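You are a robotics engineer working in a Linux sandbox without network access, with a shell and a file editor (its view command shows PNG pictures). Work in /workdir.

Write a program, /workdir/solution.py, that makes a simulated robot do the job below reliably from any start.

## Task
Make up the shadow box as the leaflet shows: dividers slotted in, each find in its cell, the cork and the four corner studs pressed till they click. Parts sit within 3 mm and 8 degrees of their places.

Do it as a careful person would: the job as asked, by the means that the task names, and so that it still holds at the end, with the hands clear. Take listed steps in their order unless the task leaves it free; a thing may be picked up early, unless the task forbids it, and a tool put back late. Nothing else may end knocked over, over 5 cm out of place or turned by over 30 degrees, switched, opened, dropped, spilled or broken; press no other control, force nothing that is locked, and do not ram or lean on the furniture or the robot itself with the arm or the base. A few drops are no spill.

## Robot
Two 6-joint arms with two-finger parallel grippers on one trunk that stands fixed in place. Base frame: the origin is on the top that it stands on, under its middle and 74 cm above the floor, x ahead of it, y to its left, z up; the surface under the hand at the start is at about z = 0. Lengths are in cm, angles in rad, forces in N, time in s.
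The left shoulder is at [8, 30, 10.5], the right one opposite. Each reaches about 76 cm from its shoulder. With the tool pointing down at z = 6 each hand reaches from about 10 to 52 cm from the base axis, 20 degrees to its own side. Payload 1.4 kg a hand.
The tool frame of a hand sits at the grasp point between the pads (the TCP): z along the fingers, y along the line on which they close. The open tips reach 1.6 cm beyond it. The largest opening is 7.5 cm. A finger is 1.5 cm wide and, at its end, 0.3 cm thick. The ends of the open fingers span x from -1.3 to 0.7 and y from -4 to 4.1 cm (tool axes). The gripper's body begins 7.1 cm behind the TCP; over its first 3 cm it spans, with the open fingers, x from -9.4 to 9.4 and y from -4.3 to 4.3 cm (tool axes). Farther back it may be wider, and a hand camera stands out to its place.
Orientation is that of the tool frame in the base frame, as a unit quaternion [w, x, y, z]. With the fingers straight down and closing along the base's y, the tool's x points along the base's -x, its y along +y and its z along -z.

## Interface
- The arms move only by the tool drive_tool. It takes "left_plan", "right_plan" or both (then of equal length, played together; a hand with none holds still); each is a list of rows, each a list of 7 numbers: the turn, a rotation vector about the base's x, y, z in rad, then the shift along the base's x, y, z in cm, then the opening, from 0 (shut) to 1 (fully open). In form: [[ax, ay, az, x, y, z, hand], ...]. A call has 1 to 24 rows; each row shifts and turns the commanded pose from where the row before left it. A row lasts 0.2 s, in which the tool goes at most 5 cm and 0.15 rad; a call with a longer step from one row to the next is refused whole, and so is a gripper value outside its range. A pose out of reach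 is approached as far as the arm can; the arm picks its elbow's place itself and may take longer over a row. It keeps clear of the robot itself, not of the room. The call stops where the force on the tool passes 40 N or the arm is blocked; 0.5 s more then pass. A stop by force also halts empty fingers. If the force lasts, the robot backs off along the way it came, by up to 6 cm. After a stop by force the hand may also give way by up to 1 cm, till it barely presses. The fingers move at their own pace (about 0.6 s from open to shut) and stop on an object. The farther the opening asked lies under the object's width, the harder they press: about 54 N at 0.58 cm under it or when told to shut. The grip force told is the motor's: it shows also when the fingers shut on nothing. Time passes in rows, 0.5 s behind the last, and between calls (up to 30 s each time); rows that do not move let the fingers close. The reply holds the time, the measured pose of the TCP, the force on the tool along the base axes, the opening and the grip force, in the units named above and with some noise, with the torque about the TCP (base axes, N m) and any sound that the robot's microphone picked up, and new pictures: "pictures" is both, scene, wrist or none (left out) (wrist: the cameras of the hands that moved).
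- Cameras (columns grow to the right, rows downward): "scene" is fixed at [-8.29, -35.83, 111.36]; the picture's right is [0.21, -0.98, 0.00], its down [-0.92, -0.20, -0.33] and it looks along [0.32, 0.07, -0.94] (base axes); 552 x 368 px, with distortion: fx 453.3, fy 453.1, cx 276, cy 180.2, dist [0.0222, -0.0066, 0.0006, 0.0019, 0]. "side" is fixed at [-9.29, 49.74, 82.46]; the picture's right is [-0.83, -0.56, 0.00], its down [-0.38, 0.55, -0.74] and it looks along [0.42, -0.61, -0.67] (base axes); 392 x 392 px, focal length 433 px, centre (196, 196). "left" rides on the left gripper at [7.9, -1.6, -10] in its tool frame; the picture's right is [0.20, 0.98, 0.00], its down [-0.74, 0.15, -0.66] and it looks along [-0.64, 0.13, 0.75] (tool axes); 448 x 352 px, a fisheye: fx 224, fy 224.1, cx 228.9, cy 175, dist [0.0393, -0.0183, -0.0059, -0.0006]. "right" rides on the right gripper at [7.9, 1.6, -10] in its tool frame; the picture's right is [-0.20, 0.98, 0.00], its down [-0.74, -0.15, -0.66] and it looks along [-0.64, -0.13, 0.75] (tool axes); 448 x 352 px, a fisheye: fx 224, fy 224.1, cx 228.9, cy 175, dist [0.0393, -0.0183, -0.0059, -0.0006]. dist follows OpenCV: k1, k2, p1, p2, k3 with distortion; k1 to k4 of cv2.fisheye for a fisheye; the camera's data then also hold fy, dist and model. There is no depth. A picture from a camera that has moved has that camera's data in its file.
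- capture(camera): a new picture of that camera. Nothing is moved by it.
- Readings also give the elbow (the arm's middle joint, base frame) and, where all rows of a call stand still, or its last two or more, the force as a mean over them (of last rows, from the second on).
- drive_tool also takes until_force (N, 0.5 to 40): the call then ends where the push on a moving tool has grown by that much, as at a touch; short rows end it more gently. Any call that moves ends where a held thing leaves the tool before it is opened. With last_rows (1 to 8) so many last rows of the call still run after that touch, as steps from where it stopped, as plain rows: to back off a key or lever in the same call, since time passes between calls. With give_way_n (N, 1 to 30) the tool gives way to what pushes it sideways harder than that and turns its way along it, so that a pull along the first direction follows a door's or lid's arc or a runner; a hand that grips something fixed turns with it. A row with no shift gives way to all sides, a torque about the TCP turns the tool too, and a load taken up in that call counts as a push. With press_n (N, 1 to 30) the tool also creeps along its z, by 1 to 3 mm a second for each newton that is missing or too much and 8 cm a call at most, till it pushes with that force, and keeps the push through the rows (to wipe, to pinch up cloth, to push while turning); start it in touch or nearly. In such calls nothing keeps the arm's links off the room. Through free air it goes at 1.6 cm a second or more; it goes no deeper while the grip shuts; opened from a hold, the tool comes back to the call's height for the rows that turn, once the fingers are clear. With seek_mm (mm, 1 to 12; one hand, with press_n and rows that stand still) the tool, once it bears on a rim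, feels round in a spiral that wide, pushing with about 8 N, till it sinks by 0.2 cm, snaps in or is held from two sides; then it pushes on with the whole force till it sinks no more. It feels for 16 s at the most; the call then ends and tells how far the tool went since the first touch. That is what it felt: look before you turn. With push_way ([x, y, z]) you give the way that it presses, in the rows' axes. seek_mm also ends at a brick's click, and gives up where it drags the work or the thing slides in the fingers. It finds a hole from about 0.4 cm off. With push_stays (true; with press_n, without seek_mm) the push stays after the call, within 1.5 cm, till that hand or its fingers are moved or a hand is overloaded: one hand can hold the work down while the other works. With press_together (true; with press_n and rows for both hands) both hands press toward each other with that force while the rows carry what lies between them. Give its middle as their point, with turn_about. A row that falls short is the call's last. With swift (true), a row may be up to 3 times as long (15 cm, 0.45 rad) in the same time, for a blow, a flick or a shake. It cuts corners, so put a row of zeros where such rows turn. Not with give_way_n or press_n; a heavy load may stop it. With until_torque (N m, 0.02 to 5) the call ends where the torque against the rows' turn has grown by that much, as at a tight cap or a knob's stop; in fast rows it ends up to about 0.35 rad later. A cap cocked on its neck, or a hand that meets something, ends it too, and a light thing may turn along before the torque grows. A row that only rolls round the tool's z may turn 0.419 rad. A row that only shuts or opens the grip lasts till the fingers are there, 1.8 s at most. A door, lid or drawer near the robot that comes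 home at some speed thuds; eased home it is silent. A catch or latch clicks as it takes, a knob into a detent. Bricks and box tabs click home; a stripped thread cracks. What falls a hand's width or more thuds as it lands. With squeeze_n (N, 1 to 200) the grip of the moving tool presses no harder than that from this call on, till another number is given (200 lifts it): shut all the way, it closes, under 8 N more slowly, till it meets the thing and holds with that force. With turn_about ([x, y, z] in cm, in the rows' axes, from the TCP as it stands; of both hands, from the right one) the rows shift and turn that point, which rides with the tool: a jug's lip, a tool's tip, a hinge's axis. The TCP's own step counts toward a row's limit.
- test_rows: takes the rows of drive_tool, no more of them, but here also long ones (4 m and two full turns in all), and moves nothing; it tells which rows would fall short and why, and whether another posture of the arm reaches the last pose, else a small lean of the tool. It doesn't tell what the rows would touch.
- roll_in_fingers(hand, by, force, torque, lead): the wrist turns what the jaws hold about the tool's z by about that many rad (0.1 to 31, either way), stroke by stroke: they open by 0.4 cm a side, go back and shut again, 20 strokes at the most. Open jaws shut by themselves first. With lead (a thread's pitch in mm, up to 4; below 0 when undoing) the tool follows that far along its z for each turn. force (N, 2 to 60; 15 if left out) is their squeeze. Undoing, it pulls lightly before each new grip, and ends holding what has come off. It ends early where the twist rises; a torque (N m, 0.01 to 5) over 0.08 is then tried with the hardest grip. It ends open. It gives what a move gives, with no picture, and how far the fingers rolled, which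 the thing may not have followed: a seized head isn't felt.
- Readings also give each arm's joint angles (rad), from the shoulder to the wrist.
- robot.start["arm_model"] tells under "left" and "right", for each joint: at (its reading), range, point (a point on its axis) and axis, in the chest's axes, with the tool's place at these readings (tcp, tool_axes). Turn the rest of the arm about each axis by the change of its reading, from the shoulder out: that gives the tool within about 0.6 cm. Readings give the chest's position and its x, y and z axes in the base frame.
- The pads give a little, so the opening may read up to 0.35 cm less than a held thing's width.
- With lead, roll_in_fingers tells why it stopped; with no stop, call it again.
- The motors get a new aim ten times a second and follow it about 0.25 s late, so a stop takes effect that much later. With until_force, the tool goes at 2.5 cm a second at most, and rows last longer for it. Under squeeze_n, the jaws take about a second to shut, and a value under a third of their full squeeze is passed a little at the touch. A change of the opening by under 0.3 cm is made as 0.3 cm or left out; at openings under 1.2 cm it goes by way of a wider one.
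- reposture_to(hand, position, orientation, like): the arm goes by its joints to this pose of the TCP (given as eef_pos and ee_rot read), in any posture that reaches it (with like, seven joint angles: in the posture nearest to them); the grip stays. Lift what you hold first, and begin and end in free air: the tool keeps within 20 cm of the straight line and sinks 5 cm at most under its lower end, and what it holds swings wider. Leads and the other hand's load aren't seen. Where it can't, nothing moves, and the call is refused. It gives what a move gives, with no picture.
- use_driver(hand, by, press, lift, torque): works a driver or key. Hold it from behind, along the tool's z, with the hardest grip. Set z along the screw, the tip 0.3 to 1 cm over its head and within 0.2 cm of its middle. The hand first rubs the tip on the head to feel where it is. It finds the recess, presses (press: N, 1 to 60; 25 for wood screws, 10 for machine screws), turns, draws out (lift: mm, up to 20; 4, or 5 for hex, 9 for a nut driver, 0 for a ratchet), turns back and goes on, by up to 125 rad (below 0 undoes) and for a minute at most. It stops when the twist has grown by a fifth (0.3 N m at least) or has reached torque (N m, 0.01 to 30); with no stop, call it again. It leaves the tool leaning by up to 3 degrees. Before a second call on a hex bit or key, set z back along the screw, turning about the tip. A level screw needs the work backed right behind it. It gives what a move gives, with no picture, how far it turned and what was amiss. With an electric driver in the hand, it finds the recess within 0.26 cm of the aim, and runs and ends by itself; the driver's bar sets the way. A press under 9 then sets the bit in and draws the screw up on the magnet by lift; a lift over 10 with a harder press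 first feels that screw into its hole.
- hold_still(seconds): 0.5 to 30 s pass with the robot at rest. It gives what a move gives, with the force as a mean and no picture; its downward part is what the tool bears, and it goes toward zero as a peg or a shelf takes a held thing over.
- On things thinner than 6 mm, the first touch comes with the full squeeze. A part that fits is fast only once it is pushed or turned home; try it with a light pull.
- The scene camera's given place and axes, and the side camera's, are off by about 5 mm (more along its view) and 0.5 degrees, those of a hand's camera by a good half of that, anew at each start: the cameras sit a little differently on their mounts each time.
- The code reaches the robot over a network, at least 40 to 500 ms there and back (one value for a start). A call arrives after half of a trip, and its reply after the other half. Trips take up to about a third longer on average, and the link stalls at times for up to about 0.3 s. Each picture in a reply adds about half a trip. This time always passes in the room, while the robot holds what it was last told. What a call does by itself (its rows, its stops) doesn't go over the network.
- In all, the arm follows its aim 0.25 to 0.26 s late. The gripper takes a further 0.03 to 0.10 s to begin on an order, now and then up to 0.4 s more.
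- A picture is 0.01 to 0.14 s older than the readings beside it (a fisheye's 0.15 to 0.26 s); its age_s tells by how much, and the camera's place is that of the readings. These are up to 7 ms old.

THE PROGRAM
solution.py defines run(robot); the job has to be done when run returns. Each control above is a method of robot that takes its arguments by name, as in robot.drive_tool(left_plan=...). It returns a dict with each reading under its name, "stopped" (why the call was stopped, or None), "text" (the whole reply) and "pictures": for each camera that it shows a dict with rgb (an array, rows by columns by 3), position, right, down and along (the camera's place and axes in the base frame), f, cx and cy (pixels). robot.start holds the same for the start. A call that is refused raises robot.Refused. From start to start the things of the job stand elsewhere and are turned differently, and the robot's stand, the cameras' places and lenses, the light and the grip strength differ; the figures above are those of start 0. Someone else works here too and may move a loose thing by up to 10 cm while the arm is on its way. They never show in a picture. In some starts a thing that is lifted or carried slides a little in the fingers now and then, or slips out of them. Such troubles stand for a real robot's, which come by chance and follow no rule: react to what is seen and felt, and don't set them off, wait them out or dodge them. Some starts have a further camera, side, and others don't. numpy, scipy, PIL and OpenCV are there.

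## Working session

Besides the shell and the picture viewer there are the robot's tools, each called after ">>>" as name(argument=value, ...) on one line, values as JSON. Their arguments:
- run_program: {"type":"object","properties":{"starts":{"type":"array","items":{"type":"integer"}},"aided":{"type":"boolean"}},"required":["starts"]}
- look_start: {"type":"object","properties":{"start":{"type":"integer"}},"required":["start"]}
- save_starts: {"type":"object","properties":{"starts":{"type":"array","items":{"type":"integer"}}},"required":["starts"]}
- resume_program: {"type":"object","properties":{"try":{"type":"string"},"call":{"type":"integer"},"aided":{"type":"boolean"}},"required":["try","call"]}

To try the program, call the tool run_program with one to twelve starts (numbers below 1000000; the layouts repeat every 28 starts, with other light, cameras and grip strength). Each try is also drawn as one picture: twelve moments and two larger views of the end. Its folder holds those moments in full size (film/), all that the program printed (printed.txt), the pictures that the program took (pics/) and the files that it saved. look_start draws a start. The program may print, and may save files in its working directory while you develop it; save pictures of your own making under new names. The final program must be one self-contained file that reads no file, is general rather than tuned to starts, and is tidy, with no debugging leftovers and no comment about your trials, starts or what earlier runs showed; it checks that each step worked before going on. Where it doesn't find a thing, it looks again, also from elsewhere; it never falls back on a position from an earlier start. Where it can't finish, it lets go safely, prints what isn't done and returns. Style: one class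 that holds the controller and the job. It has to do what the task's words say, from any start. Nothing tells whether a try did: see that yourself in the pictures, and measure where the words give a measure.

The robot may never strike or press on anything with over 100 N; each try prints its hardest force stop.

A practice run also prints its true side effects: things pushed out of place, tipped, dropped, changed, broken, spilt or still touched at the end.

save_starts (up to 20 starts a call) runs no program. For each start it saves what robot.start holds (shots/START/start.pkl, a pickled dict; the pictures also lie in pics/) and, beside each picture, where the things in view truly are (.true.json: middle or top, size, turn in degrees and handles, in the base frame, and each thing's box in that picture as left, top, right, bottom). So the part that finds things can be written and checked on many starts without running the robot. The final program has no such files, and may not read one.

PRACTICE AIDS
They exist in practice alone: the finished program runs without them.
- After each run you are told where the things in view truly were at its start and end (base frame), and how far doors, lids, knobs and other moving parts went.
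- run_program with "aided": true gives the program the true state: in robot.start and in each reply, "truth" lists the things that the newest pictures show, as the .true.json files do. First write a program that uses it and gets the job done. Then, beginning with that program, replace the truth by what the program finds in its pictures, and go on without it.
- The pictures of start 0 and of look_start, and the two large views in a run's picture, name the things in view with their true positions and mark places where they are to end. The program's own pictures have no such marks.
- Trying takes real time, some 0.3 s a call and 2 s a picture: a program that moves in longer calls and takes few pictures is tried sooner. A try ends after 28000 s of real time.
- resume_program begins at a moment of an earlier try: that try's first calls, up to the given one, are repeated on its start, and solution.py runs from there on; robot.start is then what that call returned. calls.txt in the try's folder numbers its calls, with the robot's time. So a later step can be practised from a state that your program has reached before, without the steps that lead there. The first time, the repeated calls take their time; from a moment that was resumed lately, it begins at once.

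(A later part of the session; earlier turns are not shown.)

```bash
cd /workdir; cat src/q_put.py; cat tools/devjob.py; cat tools/sol_full.py
```

```text
    # ---- putting in

    def fit_held(self, view):
        """Correct the held part's pose in the tool's axes by a picture, also where it has slid in the fingers."""
        held, kind = self.held, self.held.part.kind
        eye = inverse(self.mount(held.hand))
        brightness = np.median(sample(view.image, project(view.lens, apply(eye @ held.pose, kind.face))[None]))
        bare = Record(image=view.image * np.float32(np.clip(60 / (brightness + 1), 1, 3)), tones=view.tones, lens=view.lens,
                      clear=np.full_like(view.clear, 255))
        fingers = [(fingers_model(held.width - 0.1), eye)]
        tool = inverse(held.pose)
        pinch = flat_pose(*apply(tool, (0, 0, 1))[:2], np.arctan2(-tool[0, 1], tool[1, 1]), kind.band[1] - 0.4)

        def moved(step):
            return nudged(pinch, step) @ inverse(pinch)

        def best_fit(spread, steps):
            _, J = linearised(lambda step: offset(np.eye(4), moved(step)), np.zeros(6))
            spread = J @ np.diag(np.array(spread) ** 2) @ J.T
            fits = [fit(bare, kind.solid, eye @ held.pose, spread, (2.5, 2, 1.5, 1.5), eye @ held.pose @ moved(step), fingers)
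                    for step in steps]
            for found in fits:
                found.shift = norm((inverse(pinch) @ inverse(eye @ held.pose) @ found.pose @ pinch)[:3, 3])
                found.merit = found.share * (0.4 + 0.6 * looks_like(kind, bare, found.pose)) - 0.1 * found.shift
            return max(fits, key=lambda each: each.merit)

        yaw = 0.01 if kind.period == np.pi else 0.04 if kind.period else 1e-4
        found = best_fit([0.2, 0.03, 0.01, 0.006, 0.012, yaw], [(x, 0, 0, 0, 0, 0) for x in np.linspace(-0.5, 0.5, 9)])
        if found.shift > 0.22 or found.merit < 0.6:
            steps = [(x, 0, z, 0, pitch / max(1, kind.radius), 0)
                     for x in (-0.3, 0, 0.3) for z in (0.15, -0.1, -0.35, -0.6) for pitch in (-0.3, 0, 0.3)]
            slid = best_fit([0.2, 0.03, 0.4, 0.01, 0.15, yaw], steps)
            if slid.merit > max(0.6, found.merit + (0.15 if found.shift < 0.22 else -0.05)) and slid.shift > 0.22:
                found, held.doubt = slid, 0.3
        if found.merit > 0.35 + found.shift / 3:
            held.pose = inverse(eye) @ found.pose
        held.last = found

    def sight_box(self, view):
        """The box's pose as this picture shows it, even if it was moved; None where it doesn't show."""
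        def fitted(shift, turn):
            others = [(solid, T) for solid, T in self.others_in(view) if solid is not BOX and shift < 1]
            if self.held:
                others.append((self.held.part.kind.solid, inverse(self.mount(view.hand)) @ self.held.pose))
            self.covariance[BOX_STATE, BOX_STATE] += np.diag([shift, shift, turn, 0]) ** 2
            return self.fit_box(view, others)

        found = fitted(0.05, 0.003)
        if found.share < 0.68:
            covariance = self.covariance.copy()
            elsewhere = fitted(4, 0.1)
            if elsewhere.good and elsewhere.share > found.share + 0.08:
                self.learn([elsewhere.clue])
                view.camera = self.camera(view.hand, view.q)
                found = fitted(0.2, 0.02)
            else:
                self.covariance = covariance
        if not found.good:
            return None
        self.learn([found.clue])
        view.camera = self.camera(view.hand, view.q)
        return view.camera @ found.pose

    def find_box_again(self, hand):
        """Look for the box from other places. Tells whether it was found."""
        for q in self.box_views(hand, 4):
            view = self.look_from(hand, q)
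            if view and self.sight_box(view) is not None:
                return True
        return False

    def stance_with_load(self, where):
        """The best way for the hand to stand with the held part at this pose, or None."""
        return self.stance(self.held.hand, self.held.part, where, Record(width=self.held.width, pose=inverse(self.held.pose)))

    def deliver(self, goal):
        """Carry the held part to its goal in the box, put it in and let go. Tells whether it is in."""
        held, hand = self.held, self.held.hand
        for _ in range(8):
            expected = self.box()
            stance = self.stance_with_load(expected @ goal) if self.holding() else None
            if stance is None:
                return False
            seat = goal @ stance.spin
            view = self.hover(hand, stance)
            if view is None or not self.holding():
                continue
            box = self.sight_box(view)
            if box is None and not self.find_box_again(hand):
                return False
            if box is not None and norm(offset(expected @ seat, self.box() @ seat)[:2]) < 1.5:
                self.fit_held(view)
                if self.insert(seat, box):
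                    self.let_go(stance.opening)
                    held.part.seat = goal
                    return True
                self.ease(hand)
                self.rise(hand)
                if norm(offset(expected, self.box())[:2]) < 1.5:
                    return False
        return False

    def insert(self, seat, box):
        """Let the held part down into its seat, tapping round it where it doesn't go in. Tells whether it is in."""
        held, hand, kind = self.held, self.held.hand, self.held.part.kind
        depth, lever = kind.entry - seat[2, 3], kind.radius * kind.racked
        along = yaw_of(self.tool(hand))

        def tool_at(height, aside=(0, 0)):
            return shifted(box @ seat, apply(flat_pose(0, 0, along), (*aside, height))) @ inverse(held.pose)

        def height_now():
            return offset(box @ seat, self.tool(hand) @ held.pose)[2]

        def look_closely():
            """Measure the box and the part anew. Returns how much that changes the tool's goal."""
            nonlocal box
            view, before = self.look(hand), tool_at(0)
            box = self.sight_box(view)
            if box is None or not self.holding():
                return np.inf
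            self.fit_held(view)
            return norm(offset(before, tool_at(0))[:3])

        def work_in(aside, enough):
            """Push the part down till it stops, and wiggle it where that is too soon. Tells whether it got low enough."""
            for push in (3, 5, 7):
                before = np.inf
                while 0.05 < height_now() < before - 0.45:
                    before = height_now()
                    if not self.glide(hand, tool_at(max(before - 0.8, -0.45), aside), push, step=0.5, still=1):
                        return False
                if height_now() > enough and push < 7:
                    self.wiggle(0.3)
                if height_now() < enough:
                    return True
            return False

        for _ in range(3):
            change = look_closely() if self.settle(hand, tool_at(depth + 0.45 + held.doubt), 0.3, lever) else np.inf
            if change > 1.5:
                return False
            if change < 0.3:
                break
        entered = depth - min(0.28 if kind.pressed else 0.15, depth / 2)
        for tap, aside in enumerate(TAPS):
            if not (self.settle(hand, tool_at(depth + 0.3 + held.doubt, aside), kind.play, lever)
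                    and self.glide(hand, tool_at(max(depth - 0.75 - held.doubt, -0.45), aside), step=0.3, still=1)):
                return False
            if tap and height_now() > entered:
                self.wiggle(0.25 + 0.015 * tap)
            if height_now() > entered + 0.015 * tap:
                self.bear_on(height_now() - depth)
            elif self.press(hand, tool_at(-0.2, aside)) if kind.pressed else work_in(aside, 0.2 + 0.015 * tap + held.doubt):
                return True
            else:
                self.ease(hand)
            if look_closely() > 1.5:
                return False
        return False

    def wiggle(self, radius):
        """Circle the held part round where it is aimed at, and turn it to and fro unless it is round."""
        hand, twist = self.held.hand, 0.06 * radius * (self.held.part.kind.period > 1)
        centre, place = self.aim[hand], pose(self.aim[hand][:3, 3])
        circling = [place @ flat_pose(radius * np.cos(angle), radius * np.sin(angle), twist * np.sin(1.5 * angle)) @ inverse(place) @ centre
                    for angle in np.linspace(0, 4 * np.pi, 19)]
        self.drive(hand, [*circling, centre], still=1)

    def bear_on(self, excess):
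        """Correct a slid part's pose along the camera's line of sight, as it touches what it seems to lie above by excess."""
        held = self.held
        if abs(excess) < 3 * held.doubt:
            sight = (inverse(held.pose) @ self.mount(held.hand))[:3, 3]
            held.pose, held.doubt = held.pose @ pose(-excess * sight / sight[2]), 0.0

    def press(self, hand, T):
        """Press toward a pose of the tool, harder and harder. Tells whether something clicked."""
        for push in (6, 12, 18, 24, 29):
            moved = self.glide(hand, T, push, step=0.6, still=1)
            if "snap" in self.reply["text"] or not moved:
                break
        return "snap" in self.reply["text"]

    def ease(self, hand):
        """Take back the push on the tool."""
        self.glide(hand, self.tool(hand), step=1.5)

    def let_go(self, opening):
        """Ease the push, open the fingers and leave upward. Returns where the part was left."""
        hand = self.held.hand
        self.ease(hand)
        where = self.tool(hand) @ self.held.pose
        self.drive(hand, grip=opening, still=1)
        self.held = None
        self.rise(hand, step=1.0, still=1, picture=True)
        return where

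    def set_down(self, target=None):
        """Set the held part down on the table, at the target or else at a free spot. Tells whether it stands there."""
        held, hand = self.held, self.held.hand
        spots, here = self.free_spots(held.part), self.tool(hand) @ held.pose
        strain = (norm(spots - SHOULDER[hand][:2], axis=1) - 33) ** 2 / 4 + norm(spots - here[:2, 3], axis=1)
        turns = np.arange(0, held.part.kind.period + 0.01, np.pi / 4)
        for where in [target] * (target is not None) + [flat_pose(*spots[i], yaw) for i in np.argsort(strain)[:40:2] for yaw in turns]:
            stance = self.stance_with_load(where)
            view = stance and self.hover(hand, stance)
            if not self.holding():
                return False
            if view:
                self.fit_held(view)
                height = self.feel_table(hand, where @ stance.spin @ inverse(held.pose))
                if height is not None:
                    held.part.pose = levelled(self.let_go(stance.opening))
                    return True
                self.rise(hand)
        return False
# logging subclass for practice runs
from dev import *
def f(a,n=2): return '['+' '.join(f'%.{n}f'%x for x in np.ravel(a))+']'
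class Dev(ShadowBoxJob):
    target=None
    def log(s,*a):
        with open('log.txt','a') as o: print(f"#{s.robot.n} t{s.reply['time']:.0f}",*a,file=o)
    def snap(s,name):
        d={k:v for k,v in s.__dict__.items() if k not in('robot','views','reply','lastbox','stances')}
        d['parts']=[Record(**{**vars(p),'kind':Record(name=p.kind.name)}) for p in s.parts]
        if s.held: d['held']=Record(**{**vars(s.held),'part':[i for i,p in enumerate(s.parts) if p is s.held.part][0]})
        pickle.dump(d,open(f'snap_{s.robot.n}_{name}.pkl','wb'))
    def drive(s,hand,*a,**k):
        ok=super().drive(hand,*a,**k)
        extra=[l for l in s.reply['text'].split('\n') if not l.startswith(('left_','right_','chest','time','left joints','right joints','stops so far'))]
        if not ok or extra: s.log('drive',ok,s.reply['stopped'],extra)
        return ok
    def miss(s,hand):
        if not(s.held and s.target is not None and s.seen is not None): return ''
        T=s.tool(hand); P=T@s.held.pose; G=s.seen@s.target; d=flat_pose(0,0,-yaw_of(T))[:3,:3]@(P[:3,3]-G[:3,3])
        return 'miss '+f(d)+' %.0f'%(offset(G,P)[5]*1e3)
    def settle(s,hand,T,tol,*a,**k):
        n=s.robot.n; ok=super().settle(hand,T,tol,*a,**k); h=s.tool(hand)
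        s.log(' settle',ok,'n',s.robot.n-n,'err',f(h[:3,3]-T[:3,3]),s.miss(hand)); return ok
    def glide(s,hand,T,push=0,**k):
        ok=super().glide(hand,T,push,**k); s.log(' glide',sys._getframe(1).f_code.co_name,push or '','err',f(s.tool(hand)[:3,3]-T[:3,3]),'F',f(s.reply[hand+'_force'],0),s.miss(hand)); return ok
    def calibrate(s,close):
        ok=super().calibrate(close); s.log('calibrate',ok,len(close),f(s.state[BOX_STATE])); return ok
    def take_stock(s,views):
        super().take_stock(views); s.log('STOCK missing',[p.kind.name for p in s.parts if s.place_of(p) is None]); s.snap('stock')
    def plan_for(s,parts):
        p=super().plan_for(parts); s.snap('plan')
        s.log('PLAN',*( (p.part.kind.name,p.hand,'lean %.0f'%(np.arcsin(norm(p.grip[:2,2]))/DEG),'cost %.1f'%p.cost,'w%.1f/%.1f lead %.0f gap %.1f'%(p.width,p.pick.opening,norm(p.pick.lift[:2]),min(guard_gap(q,p.pick.opening) for q in p.pick.ends)),'from',f(p.part.pose[:2,3],0),'to',f(p.target[:2,3],0),'relay' if p.seat is None else '') if p else [None])); return p
    def measure(s,part,view,where,*a,**k):
        r=super().measure(part,view,where,*a,**k)
        if sys._getframe(1).f_code.co_name in('sight','pick_up'): s.log(' measure',part.kind.name,'%.2f'%r.rating,f(offset(where,r.place)[[0,1,2,5]]))
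        return r
    def feel_table(s,hand,T):
        h=super().feel_table(hand,T); s.log(' table',h and round(h,2)); return h
    def close_on(s,plan,where):
        ok=super().close_on(plan,where); s.log(' close',ok,s.reply[plan.hand+'_opening'],s.reply[plan.hand+'_finger_force'],f(offset(inverse(plan.grip),s.held.pose)[:3]) if ok else ''); s.snap('close'); return ok
    def fit_held(s,view):
        b=s.held.pose; ok=super().fit_held(view); r=s.held.last; s.log(' held merit %.2f n %d'%(r.merit,r.count),f(s.held.pose[:3,3]-b[:3,3]),f(offset(b,s.held.pose)[3:]*1e3,0),'SLID' if s.held.doubt else '',s.miss(view.hand))
        s.pic(view,'held',[(s.held.part.kind.solid,r.pose,())]); return ok
    def bear_on(s,e):
        super().bear_on(e); s.log(' BLOCKED excess %.2f'%e,s.miss(s.held.hand))
    def fit_box(s,view,others=(),**k):
        r=super().fit_box(view,others,**k)
        if sys._getframe(1).f_code.co_name=='fitted':
            o=offset(s.box(),s.camera(view.hand,view.q)@r.pose); s.log(' box share %.2f n %d'%(r.share,r.count),f(o[:3]),f(o[3:]*1e3,0)); s.lastbox=(BOX,r.pose,others)
        return r
    def sight_box(s,view):
        s.seen=super().sight_box(view); return s.seen
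    def pic(s,view,name,items):
        with open('fits.pkl','ab') as o: pickle.dump((s.robot.n,name,view.hand,view.gripper,items+[getattr(s,'lastbox',None)]),o)
    def check_seat(s,part,view,box):
        kind, expected = part.kind, inverse(view.camera) @ box @ part.seat
        c=fit(view, kind.solid, expected, [0.2, 0.2, 0.05, 0.03, 0.03, 0.1 if kind.period else 1e-4], (4, 3, 2, 1.5), others=s.others_in(view, part)); m=offset(expected,c.pose)
        ok=super().check_seat(part,view,box)
        s.log('SEATED' if ok else 'UNSEEN',part.kind.name,'rating %.2f share %.2f n %d'%(c.share*(.5+.5*looks_like(kind,view,c.pose)),c.share,c.count),f(m[:3]),f(m[3:]*1e3,0))
        s.pic(view,'seated',[(part.kind.solid,c.pose,())])
        return ok
    def inspect(s,parts,hand):
        if len(parts)>1: s.log('FINAL'); s.snap('final')
        super().inspect(parts,hand)
        for p in parts:
            if not p.confirmed: s.log('MISPLACED',p.kind.name,p.pose is not None and f(p.pose[:3,3]))
    def wiggle(s,r):
        super().wiggle(r); s.log(' WIGGLE',sys._getframe(1).f_code.co_name,s.miss(s.held.hand))
    def insert(s,seat,box):
        s.target=seat; ok=super().insert(seat,box); s.log('insert',ok,s.miss(s.held.hand)); s.target=None; return ok
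    def pick_up(s,plan):
        ok=super().pick_up(plan); s.log('pick',ok); return ok
for _n in 'lose look_again look_everywhere set_down find_box_again deliver'.split():
    def _w(s,*a,_n=_n,**k):
        if _n!='deliver': s.log(_n.upper())
        r=getattr(ShadowBoxJob,_n)(s,*a,**k)
        if _n!='deliver' or not r: s.log(' ',_n,'->',r)
        return r
    setattr(Dev,_n,_w)
class Abort(Exception): pass
_old=Dev.log
def _log(s,*a):
    _old(s,*a)
    if a and a[0] in ('LOSE','LOOK_EVERYWHERE','SET_DOWN','LOOK_AGAIN','FIND_BOX_AGAIN'):
        s.troubles=getattr(s,'troubles',0)+1
        if s.troubles>getattr(s,'patience',99): raise Abort()
    if a and str(a[0]).startswith('PLAN') and s.reply['time']>getattr(s,'limit',1e9): raise Abort()
Dev.log=_log
import sys; sys.path.insert(0,'/workdir/tools')
from devjob import *
import resource,traceback
def run(robot):
    job=Dev(Rec(robot)); job.patience=12; job.limit=2200; job.log(SOURCE)
    for stage in (job.make_up,job.wind_up):
        try: stage()
        except Abort: print('aborted'); job.patience=999
        except Exception as e: job.log('EXC',traceback.format_exc()); print('EXC',repr(e)[:100])
    m=[p.kind.name for p in job.parts if p.seat is None]; print('missing',len(m),m[:1],'unseen',[p.kind.name for p in job.parts if p.seat is not None and not p.confirmed])
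    u=resource.getrusage(resource.RUSAGE_SELF); job.log('cpu',u.ru_utime,'mem',u.ru_maxrss)
```

```bash
cd /workdir; cat src/n_find.py src/o_plan.py src/p_pick.py src/r_work.py
```

```text
    # ---- finding the parts

    def open_table(self, spots, margin):
        """Which spots (x, y) lie on the table, at least margin from its edge, the box, the leaflet and the robot."""
        points = np.c_[spots.reshape(-1, 2), np.zeros(spots.size // 2)]
        in_box = abs(apply(inverse(self.box()), points)[:, :2]) - (BOX_LENGTH, BOX_WIDTH)
        gaps = [norm(np.maximum(in_box, 0), axis=1) + np.minimum(in_box.max(1), 0), leaflet_gap(apply(inverse(self.leaflet), points)),
                *[distance - points[:, :2] @ (x, y) for x, y, distance in self.table], distance_to(FEET, points + (0, 0, 0.1))]
        return (np.min(gaps, 0) > margin).reshape(spots.shape[:-1])

    def ground(self, kind, where):
        """The height of what a part stands on there: the rack's plate or the table."""
        on_rack = distance_to(RACK, apply(inverse(self.rack) @ levelled(where, 0.25), kind.face * (1, 1, 0)))
        return PLATE * (kind.racked and np.mean(on_rack < 0) > 0.25)

    def others_in(self, view, but=None):
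        """The models that may hide something in a view, with their poses in the camera's axes."""
        return [(solid, inverse(view.camera) @ where) for solid, where in self.obstacles(but) if solid is not RACK and solid is not FEET]

    def measure(self, part, view, where, reach, turn, height_spread=0.15):
        """Fit a part that stands within reach of a pose, turned by up to turn. The rating goes from 0 to 1."""
        kind, expected = part.kind, inverse(view.camera) @ where
        others = [(solid, T) for solid, T in self.others_in(view, part)
                  if 1 < norm(T[:3, 3] - expected[:3, 3]) < solid.reach + kind.radius + 6]
        turn = min(turn, kind.period / 2)
        turns = np.linspace(-turn, turn, 2 * round(turn * kind.radius / 0.2) + 1)
        spread = [0.5, 0.5, height_spread, 0.008, 0.008, 0.1 if kind.period else 1e-4]
        starts = scan(view, kind.solid, expected, reach, turns if len(turns) > 1 else [0], 0.15, others)[:3]
        if kind.racked and norm(expected[:3, 3]) < 23:
            starts += [start @ pose((x, 0, 0)) for start in starts[:1] for x in np.linspace(-0.75, 0.75, 10)]
        fits = [fit(view, kind.solid, start, spread, (2.5, 2, 2, 1.5), others=others) for start in starts]
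        for found in fits:
            found.rating = found.share * looks_like(kind, view, found.pose)
            if not kind.racked and not self.in_box(where):
                found.rating *= stands_on_table(kind, view, found.pose, others)
            found.place = view.camera @ found.pose
        return max(fits, key=lambda found: found.rating, default=Record(rating=0.0, place=where))

    def sights_of(self, kind, where, views):
        """The views that show a part at this pose, the best first."""
        points = apply(where, np.c_[kind.around[::7], kind.around[::7, 0] * 0 + kind.height / 2])
        rated = [(self.shows(view.camera, view, points).mean() ** 2 / norm(view.camera[:3, 3] - where[:3, 3]), view) for view in views]
        return [view for merit, view in sorted(rated, key=lambda pair: -pair[0]) if merit > 0.003]

    def rate_candidate(self, part, where, views):
        """The rating and the pose of a part near this pose, by the views that show it best."""
        kind = part.kind
        where = levelled(where, self.ground(kind, where))
        found = [self.measure(part, view, where, 1.2 + kind.radius / 8, np.pi if kind.radius < 3 else 0.05)
                 for view in self.sights_of(kind, where, views)[:3]]
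        if not found:
            return 0.0, where
        best = max(found, key=lambda each: each.rating)
        agreeing = sum(each.rating for each in found if norm(each.place[:2, 3] - best.place[:2, 3]) < 1)
        return (best.rating + agreeing / len(found)) / 2 * (1.6 if kind.solid.drawn else 1), levelled(best.place, where[2, 3])

    def assign(self, parts, rated):
        """Put the parts at the best of the rated poses that are free. Returns the least of their ratings."""
        ratings = []
        for part in parts:
            part.pose = None
        for rating, where in sorted(rated, key=lambda pair: -pair[0]):
            body = apply(where, parts[0].kind.face * (1, 1, 0.5))
            if len(ratings) < len(parts) and rating > GLIMPSED and np.mean(self.gap_to_things(body) < 0.2) < 0.15:
                parts[len(ratings)].pose = where
                ratings.append(rating)
        return ratings[-1] if len(ratings) == len(parts) else 0.0

    def search(self, parts, views, centre=None):
        """Look for these parts of one kind in the views, round a place or all over. Returns the least rating."""
        kind = parts[0].kind
        if centre is None:
            grid = np.stack(np.meshgrid(np.arange(-12, 76, 0.3), np.arange(-86, 86, 0.3), indexing="ij"), -1)
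        else:
            steps = np.arange(-13 - kind.radius, 13 + kind.radius, 0.3)
            grid = np.stack(np.meshgrid(steps, steps, indexing="ij"), -1) + centre[:2, 3]
        allowed = self.open_table(grid, 0)
        for wrong_kind, spot in self.mirages:
            allowed &= (wrong_kind is not kind) | (norm(grid - spot, axis=2) > 1.5)
        tried, rated, least = [], [], 0.0
        for some in [views] + [views[i::4] for i in range(4) if len(views) > max(i, 1)]:
            for where in find_candidates(kind, some, grid, allowed, 2 * len(parts) + 3):
                if all(norm(where[:2, 3] - other[:2, 3]) > 1 for other in tried):
                    tried.append(where)
                    self.assign(parts, [])
                    rated.append(self.rate_candidate(parts[0], where, views))
                    least = self.assign(parts, rated)
                    if least > 0.72 and len(tried) > 2 * len(parts) - 1:
                        return least
            if least > 0.62:
                break
        return least

    def take_stock(self, views):
        """Find every loose part whose place isn't known."""
        for kind in sorted(KINDS, key=lambda each: -each.radius):
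            wanted = [part for part in self.parts if part.kind is kind and self.place_of(part) is None]
            if wanted:
                self.search(wanted, views)

    # ---- planning

    def stance(self, hand, part, where, grip):
        """The best way for the hand to stand at a part at this pose, spun as the part allows, or None.

        The hand comes from straight above or, where the robot's body is in the way, slantwise along the fingers' width.
        """
        kind, in_box, options = part.kind, self.in_box(where), []
        blank = self.blank_view(hand, grip.width) if in_box else None
        for spin in kind.spins:
            T = where @ spin @ grip.pose
            low = self.angles_for(hand, raised(T, -0.3))
            slack = guard_gap(low, grip.width + 1.3) if joint_margin(low) > 0.04 else -1
            for lead in (0, 3, -3) if slack > -0.5 else ():
                lift = np.array([lead * T[1, 1], -lead * T[0, 1], CARRY_HEIGHT - where[2, 3]])
                high = self.angles_for(hand, shifted(T, lift + (0, 0, 0.3)))
                margin = min(joint_margin(low), joint_margin(high))
                least = min(slack, guard_gap(high, grip.width + 1.3)) if margin > 0.04 else -1
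                if least > -0.5:
                    cost = 0.06 / margin + 0.15 * low[5] ** 2 + 0.5 * (low[4] - np.pi / 2) ** 2 + 3 * max(0.0, 1.5 - least) ** 2
                    cost += 0.1 * abs(lead) + sum(price for side, q, price in self.shunned if side == hand and norm(q - low) < 0.3)
                    if in_box:
                        cost += 0.3 / (0.03 + self.shows(T @ self.mount(hand), blank, apply(self.box(), CELL_POINTS)).mean())
                    options.append(Record(cost=cost, spin=spin, low=T, lift=lift, ends=(low, high), tight=least < 1.5))
                if in_box or kind.racked or self.held or least > 1.2 or (margin <= 0.04 and slack > 3):
                    break
        best = None
        for option in sorted(options, key=lambda each: each.cost):
            if option.cost > (best.cost if best else UNREACHABLE):
                break
            room = min(self.clearance(hand, q, PARKED, loaded=False) for q in option.ends)
            if room > 0.2:
                self.fit_fingers(option, part, grip, in_box)
                option.cost += max(0.0, 1.5 - room) + (0 if in_box else 3 * self.hidden_share(hand, option.low, kind, where))
                best = cheapest([best, option.cost < UNREACHABLE and option])
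        return best

    def fit_fingers(self, stance, part, grip, in_box):
        """Give a stance the opening that best keeps the fingers off other things, and add what that costs."""
        choices = []
        for spare, price in ((2.0, 3 * stance.tight), (1.3, 0.2), (0.8, 0.6)):
            fingers = apply(stance.low, finger_cloud(grip.width + spare))
            if stance.lift[:2].any():
                fingers = np.vstack([fingers + stance.lift * share for share in (0, 0.2, 0.4)])
            gap = self.gap_to_things(fingers, part).min()
            choices.append((price + 3 * max(0.0, 0.45 - gap) if gap > (0.05 if in_box else 0.2) else UNREACHABLE, grip.width + spare))
            if gap > 0.45 and price < 1:
                break
        stance.cost, stance.opening = stance.cost + min(choices)[0], min(choices)[1]

    def hidden_share(self, hand, T, kind, where):
        """How much of a part the box hides from the camera of a tool at this pose."""
        back = inverse(self.box())
        return hides(BOX, (back @ T @ self.mount(hand))[:3, 3], apply(back @ where, kind.face[::3] * (1, 1, 0.7))).mean()

    def known_stance(self, hand, part, where, grip):
        key = hand, id(part), where.tobytes(), id(grip)
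        if key not in self.stances:
            self.stances[key] = self.stance(hand, part, where, grip)
        return self.stances[key]

    def plans_between(self, part, source, targets, hands=HANDS):
        """The best plan that takes a part from the source pose to one of the target poses with one hand, or None."""
        best = None
        for grip in GRIPS[part.kind.name]:
            if best and best.cost < grip.price + 1.5:
                break
            for hand in hands:
                pick = self.known_stance(hand, part, source, grip)
                if pick and not (best and best.cost < grip.price + pick.cost + 0.3):
                    for index, target in enumerate(targets):
                        put = self.known_stance(hand, part, target, grip)
                        best = cheapest([best, put and Record(
                            cost=grip.price + pick.cost + put.cost, part=part, hand=hand, pick=pick, width=grip.width,
                            grip=pick.spin @ grip.pose, index=index, target=target, seat=None)])
        return best

    def free_seats(self, kind):
        return [seat for seat in kind.goals if not any(part.seat is seat for part in self.parts)]

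    def direct_plan(self, part, source):
        seats = self.free_seats(part.kind)
        plan = self.plans_between(part, source, [self.box() @ seat for seat in seats])
        if plan:
            plan.seat = seats[plan.index]
        return plan

    def free_spots(self, part):
        """Spots (x, y) on the table with room for the part and the fingers."""
        spots = GRID[::2, ::2].reshape(-1, 2)
        spots = spots[self.open_table(spots, part.kind.radius + 2.5)]
        return spots[self.gap_to_things(np.c_[spots, np.full(len(spots), 0.25)], part) > min(5.9, part.kind.radius + 2.5)]

    def relay_plan(self, part):
        """A plan that sets a part down on the table where it can be taken on to its seat, or None."""
        kind, seat, spots = part.kind, self.box() @ self.free_seats(part.kind)[0], self.free_spots(part)
        options, plans = [], []
        for first in HANDS:
            for second in HANDS:
                ends = ((first, part.pose), (second, seat))
                reaches = [norm(where[:2, 3] - SHOULDER[hand][:2]) for hand, where in ends]
                strain = sum((np.maximum(reach - 42, 0) / 4) ** 2 + (norm(spots - SHOULDER[hand][:2], axis=1) - np.clip(reach, 28, 40)) ** 2 / 30
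                             for (hand, _), reach in zip(ends, reaches))
                options += [(strain[i], first, spots[i]) for i in np.argsort(strain)[:12] if max(reaches) < 68]
        for _, hand, spot in sorted(options, key=lambda option: option[0]):
            for yaw in np.arange(0, kind.period, np.pi / 4) if kind.period > 1 else [0]:
                where = flat_pose(*spot, yaw)
                plan = self.plans_between(part, part.pose, [where], [hand])
                onward = plan and self.direct_plan(part, where)
                if onward:
                    plan.cost += onward.cost + 1
                    plans.append(plan)
            if len(plans) > 8 or any(plan.cost < 7 for plan in plans):
                break
        return cheapest(plans)

    def plan_for(self, parts):
        """The best next move for one of these parts of one kind."""
        self.stances.clear()
        plan = cheapest(self.direct_plan(part, part.pose) for part in parts)
        return plan if plan and plan.cost < 7 else cheapest([plan, *map(self.relay_plan, parts)])

    # ---- picking up

    def hover(self, hand, stance, grip=None):
        """Go above a stance and take a picture; None where the arm doesn't get there."""
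        self.park(OTHER[hand])
        view = self.look_from(hand, self.angles_for(hand, shifted(stance.low, stance.lift)), grip, stance.ends[:1])
        if view is None and (self.held is None or self.holding()):
            self.shun(hand, stance, UNREACHABLE)
        return view

    def shun(self, hand, stance, price):
        """Make a stance that didn't work, and those like it, dearer."""
        self.shunned.append((hand, stance.ends[0], price))

    def approach(self, parts):
        """Plan the next move for one of these parts and go above it. Returns the plan with a picture, or None."""
        for _ in range(10):
            plan = self.plan_for(parts)
            if plan is None:
                break
            plan.view = self.hover(plan.hand, plan.pick, plan.pick.opening)
            if plan.view:
                return plan
        return None

    def sight(self, part, view):
        """Check in a near view that a part and its neighbours stand where they were seen. Tells whether the part does."""
        seen = False
        for each in self.parts:
            if each.pose is not None and norm(each.pose[:2, 3] - part.pose[:2, 3]) < (7 if each.kind.radius < 3 else 0.1):
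                found = self.measure(each, view, each.pose, 2.0, np.pi if each.kind.radius < 3 else 0.08)
                twins = [other.pose for other in self.parts if other.kind is each.kind and other is not each and other.pose is not None]
                if found.rating > FOUND and all(norm(twin[:2, 3] - found.place[:2, 3]) > 1 for twin in twins):
                    each.pose = levelled(found.place, found.place[2, 3] if each.kind.racked else each.pose[2, 3])
                    seen |= each is part
        return seen

    def feel_table(self, hand, T):
        """Let the fingers or what they hold down on the table, expected at tool pose T. Returns how much higher it lies, or None."""
        if not self.settle(hand, raised(T, 1.1), 0.3):
            return None
        for depth in (0.55, 1.0, 1.45):
            moved = self.glide(hand, raised(T, -depth), step=0.5, still=1, picture=True)
            height = self.tool(hand)[2, 3] - T[2, 3]
            if height + depth > 0.3 or not moved:
                return height if moved or height < 0.3 else None
        return None

    def rise(self, hand, lead=(0, 0), **options):
        """Go up, and aside by lead, till the fingers and what they hold are clear of what lies on the table."""
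        T, height = shifted(self.tool(hand), (*lead, 0)), CARRY_HEIGHT
        lowest = (T @ self.held.pose)[2, 3] if self.held else apply(T, TIP_CORNERS)[:, 2].min()
        while lowest < height and joint_margin(self.angles_for(hand, raised(T, height - lowest))) < 0.01:
            T = shifted(T, np.r_[SHOULDER[hand][:2] - T[:2, 3], 0] * 0.01)
            height -= 0.05
        options = {"step": 1.6, **options}
        if lowest >= height or self.glide(hand, raised(T, height - lowest), **options):
            return True
        away = T[:2, 3] - min([(0, 0), *[SHOULDER[side][:2] for side in HANDS]], key=lambda foot: norm(T[:2, 3] - foot))
        return not self.reply["stopped"] and self.glide(hand, shifted(T, (*away * 2.5 / norm(away), height - lowest)), **options)

    def pick_up(self, plan):
        """From above the plan's part, take it in the fingers and lift it. Tells whether it is held."""
        hand, part, kind, planned = plan.hand, plan.part, plan.part.kind, plan.part.pose
        if not self.sight(part, plan.view):
            self.shun(hand, plan.pick, 1)
            self.look_again(part, plan.view)
            return False
        where = part.pose = min((part.pose @ spin for spin in kind.spins), key=lambda T: abs(offset(planned, T)[5]))
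        if self.gap_to_things(apply(where @ plan.grip, finger_cloud(plan.pick.opening)), part).min() < 0.1 - 0.1 * self.in_box(where) \
                or (abs(offset(planned, where)) > (1.5, 1.5, 1, 1, 1, 0.2)).any():
            return False
        where = self.straddle(plan, where)
        if where is not None and self.settle(hand, where @ plan.grip, 0.1, upright=1) and self.close_on(plan, where):
            part.pose = None
            self.rise(hand, plan.pick.lift[:2], step=0.9 if kind.racked else 1.6, still=1, picture=True)
            if self.holding():
                self.fit_held(self.look(hand))
            return self.holding()
        self.shun(hand, plan.pick, 2)
        self.drive(hand, grip=plan.pick.opening)
        self.rise(hand, plan.pick.lift[:2])
        return False

    def straddle(self, plan, where):
        """Bring the open fingers down beside a part seen at this pose. Returns its pose as felt and seen there, or None."""
        hand, part, kind = plan.hand, plan.part, plan.part.kind
        by_touch = not kind.racked and not self.in_box(where)
        if by_touch:
            height = self.feel_table(hand, raised(where @ plan.grip, -kind.band[0]))
            if height is None:
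                return None
            sight = plan.view.camera[:3, 3] - where[:3, 3]
            where = shifted(where, height * sight / sight[2])
        elif not self.settle(hand, raised(where @ plan.grip, 0.3), 0.15):
            return None
        found = self.measure(part, self.look(hand), where, 0.6 + 0.4 * by_touch, 0.05, 0.02 if by_touch else 0.1)
        if found.rating > GLIMPSED:
            where = levelled(found.place, (where if by_touch else found.place)[2, 3])
        between = abs(offset(self.tool(hand), where @ plan.grip)[1]) < (plan.pick.opening - plan.width) / 2 + 0.25
        return where if between and (found.rating > GLIMPSED or by_touch) else None

    def close_on(self, plan, where):
        """Shut the fingers on a part at this pose. Tells whether they hold something of its width."""
        hand, kind = plan.hand, plan.part.kind
        self.drive(hand, grip=0, still=2, squeeze_n=200 if kind.pressed or kind.racked else 25)
        ideal = inverse(plan.grip)
        shift = (inverse(self.tool(hand)) @ where)[:3, 3] - ideal[:3, 3]
        self.held = Record(part=plan.part, hand=hand, width=plan.width, pose=shifted(ideal, shift * (1, 0, 1)), doubt=0.0)
        if not self.holding():
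            self.held = None
        return self.held is not None

    def holding(self):
        width, opening = self.held.width, self.reply[self.held.hand + "_opening"]
        return max(0.1, width - 0.55) < opening < width + 0.3

    def lose(self):
        """Give up the part in the fingers, which has slipped out, and look for it below them."""
        hand, part = self.held.hand, self.held.part
        part.pose, self.held = levelled(self.tool(hand) @ self.held.pose), None
        self.rise(hand)
        self.drive(hand, grip=FULL_OPENING, still=2, squeeze_n=200, picture=True)
        self.look_again(part, self.look(hand))

    def look_again(self, part, view):
        """Find a part that isn't where it was expected: in this view, then in new ones round that place."""
        expected = part.pose
        if self.search([part], [view], expected) < FOUND and not self.search([part], [view, *self.sweep(expected)], expected):
            self.mirages.append((part.kind, expected[:2, 3]))
            self.search([part], self.views)

    def look_everywhere(self):
        """Picture the table anew and look for all parts whose place isn't known."""
        self.views = self.sweep() or self.views
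        self.take_stock(self.views)

    # ---- the job

    def check_seat(self, part, view, box):
        """Whether a picture, in which the box has this pose, shows a part in its seat."""
        kind, expected = part.kind, inverse(view.camera) @ box @ part.seat
        spread = [0.2, 0.2, 0.05, 0.03, 0.03, 0.1 if kind.period else 1e-4]
        found = fit(view, kind.solid, expected, spread, (4, 3, 2, 1.5), others=self.others_in(view, part))
        miss = offset(expected, found.pose)
        return found.share * (0.5 + 0.5 * looks_like(kind, view, found.pose)) > 0.55 and norm(miss[:2]) < 0.27 and abs(miss[5]) < 0.13

    def inspect(self, parts, hand):
        """Check by sight that parts sit in their seats, from several places if need be.

        A part that shows on the table instead counts as loose again.
        """
        def outlooks():
            yield self.look(hand)
            for side in (hand, OTHER[hand]):
                self.park(OTHER[side])
                yield from filter(None, (self.look_from(side, q, FULL_OPENING) for q in self.box_views(side, 4)))

        views = []
        for view in outlooks():
            views.append(view)
            box = self.sight_box(view)
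            for part in parts:
                part.confirmed = box is not None and self.check_seat(part, view, box)
            parts = [part for part in parts if not part.confirmed]
            if not parts:
                break
        for part in parts:
            seat, part.seat = part.seat, None
            if self.search([part], views, self.box() @ seat) < FOUND + 0.1:
                part.pose, part.seat = None, seat

    def install(self, kind):
        """Put all parts of a kind in their seats. Tells whether they are."""
        for _ in range(4 + 3 * len(kind.goals)):
            parts = [part for part in self.parts if part.kind is kind and part.seat is None]
            if not parts:
                return True
            plan = self.approach([part for part in parts if part.pose is not None])
            if plan is None:
                for part in parts:
                    part.pose = None
                self.shunned.clear()
                self.look_everywhere()
            elif self.pick_up(plan):
                if plan.seat is None:
                    self.set_down(plan.target)
                elif self.deliver(plan.seat):
                    self.inspect([plan.part], plan.hand)
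            if self.held and self.holding() and not self.set_down() and self.holding():
                return False
            if self.held:
                self.lose()
        return all(part.seat is not None for part in self.parts if part.kind is kind)

    def make_up(self):
        """Take the leaflet's steps in their order, as far as they work, and look the result over."""
        self.survey()
        for _ in range(2):
            if not all(self.install(kind) for kind in KINDS):
                return
            uppermost = {part.seat[:2].tobytes(): part for part in self.parts}
            self.inspect(list(uppermost.values()), min(HANDS, key=lambda hand: self.reading(hand)[2, 3]))
            if all(part.seat is not None for part in self.parts):
                return

    def wind_up(self):
        """Lower what is still held till it rests, let go of it, and take the hands away."""
        if self.held:
            hand = self.held.hand
            for _ in range(40):
                before = self.tool(hand)
                if not self.glide(hand, raised(before, -0.8), step=0.4, still=1) or self.tool(hand)[2, 3] > before[2, 3] - 0.2:
                    break
            self.let_go(self.held.width + 1.5)
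        for hand in sorted(HANDS, key=lambda side: self.reading(side)[2, 3]) if self.table is not None else ():
            self.rise(hand)
            self.park(hand)

    def report(self):
        missing = [part.kind.name for part in self.parts if part.seat is None]
        unseen = [part.kind.name for part in self.parts if part.seat is not None and not part.confirmed]
        if missing:
            print("Not done, not in the box:", ", ".join(missing))
        if unseen:
            print("Put in, but not seen to sit right:", ", ".join(unseen))
        if not missing and not unseen:
            print("The shadow box is made up.")


def run(robot):
    job = ShadowBoxJob(robot)
    for stage in (job.make_up, job.wind_up):
        try:
            stage()
        except (robot.Refused, ArithmeticError, LookupError, TypeError, ValueError) as error:
            print("Had to stop:", repr(error))
    job.report()
```

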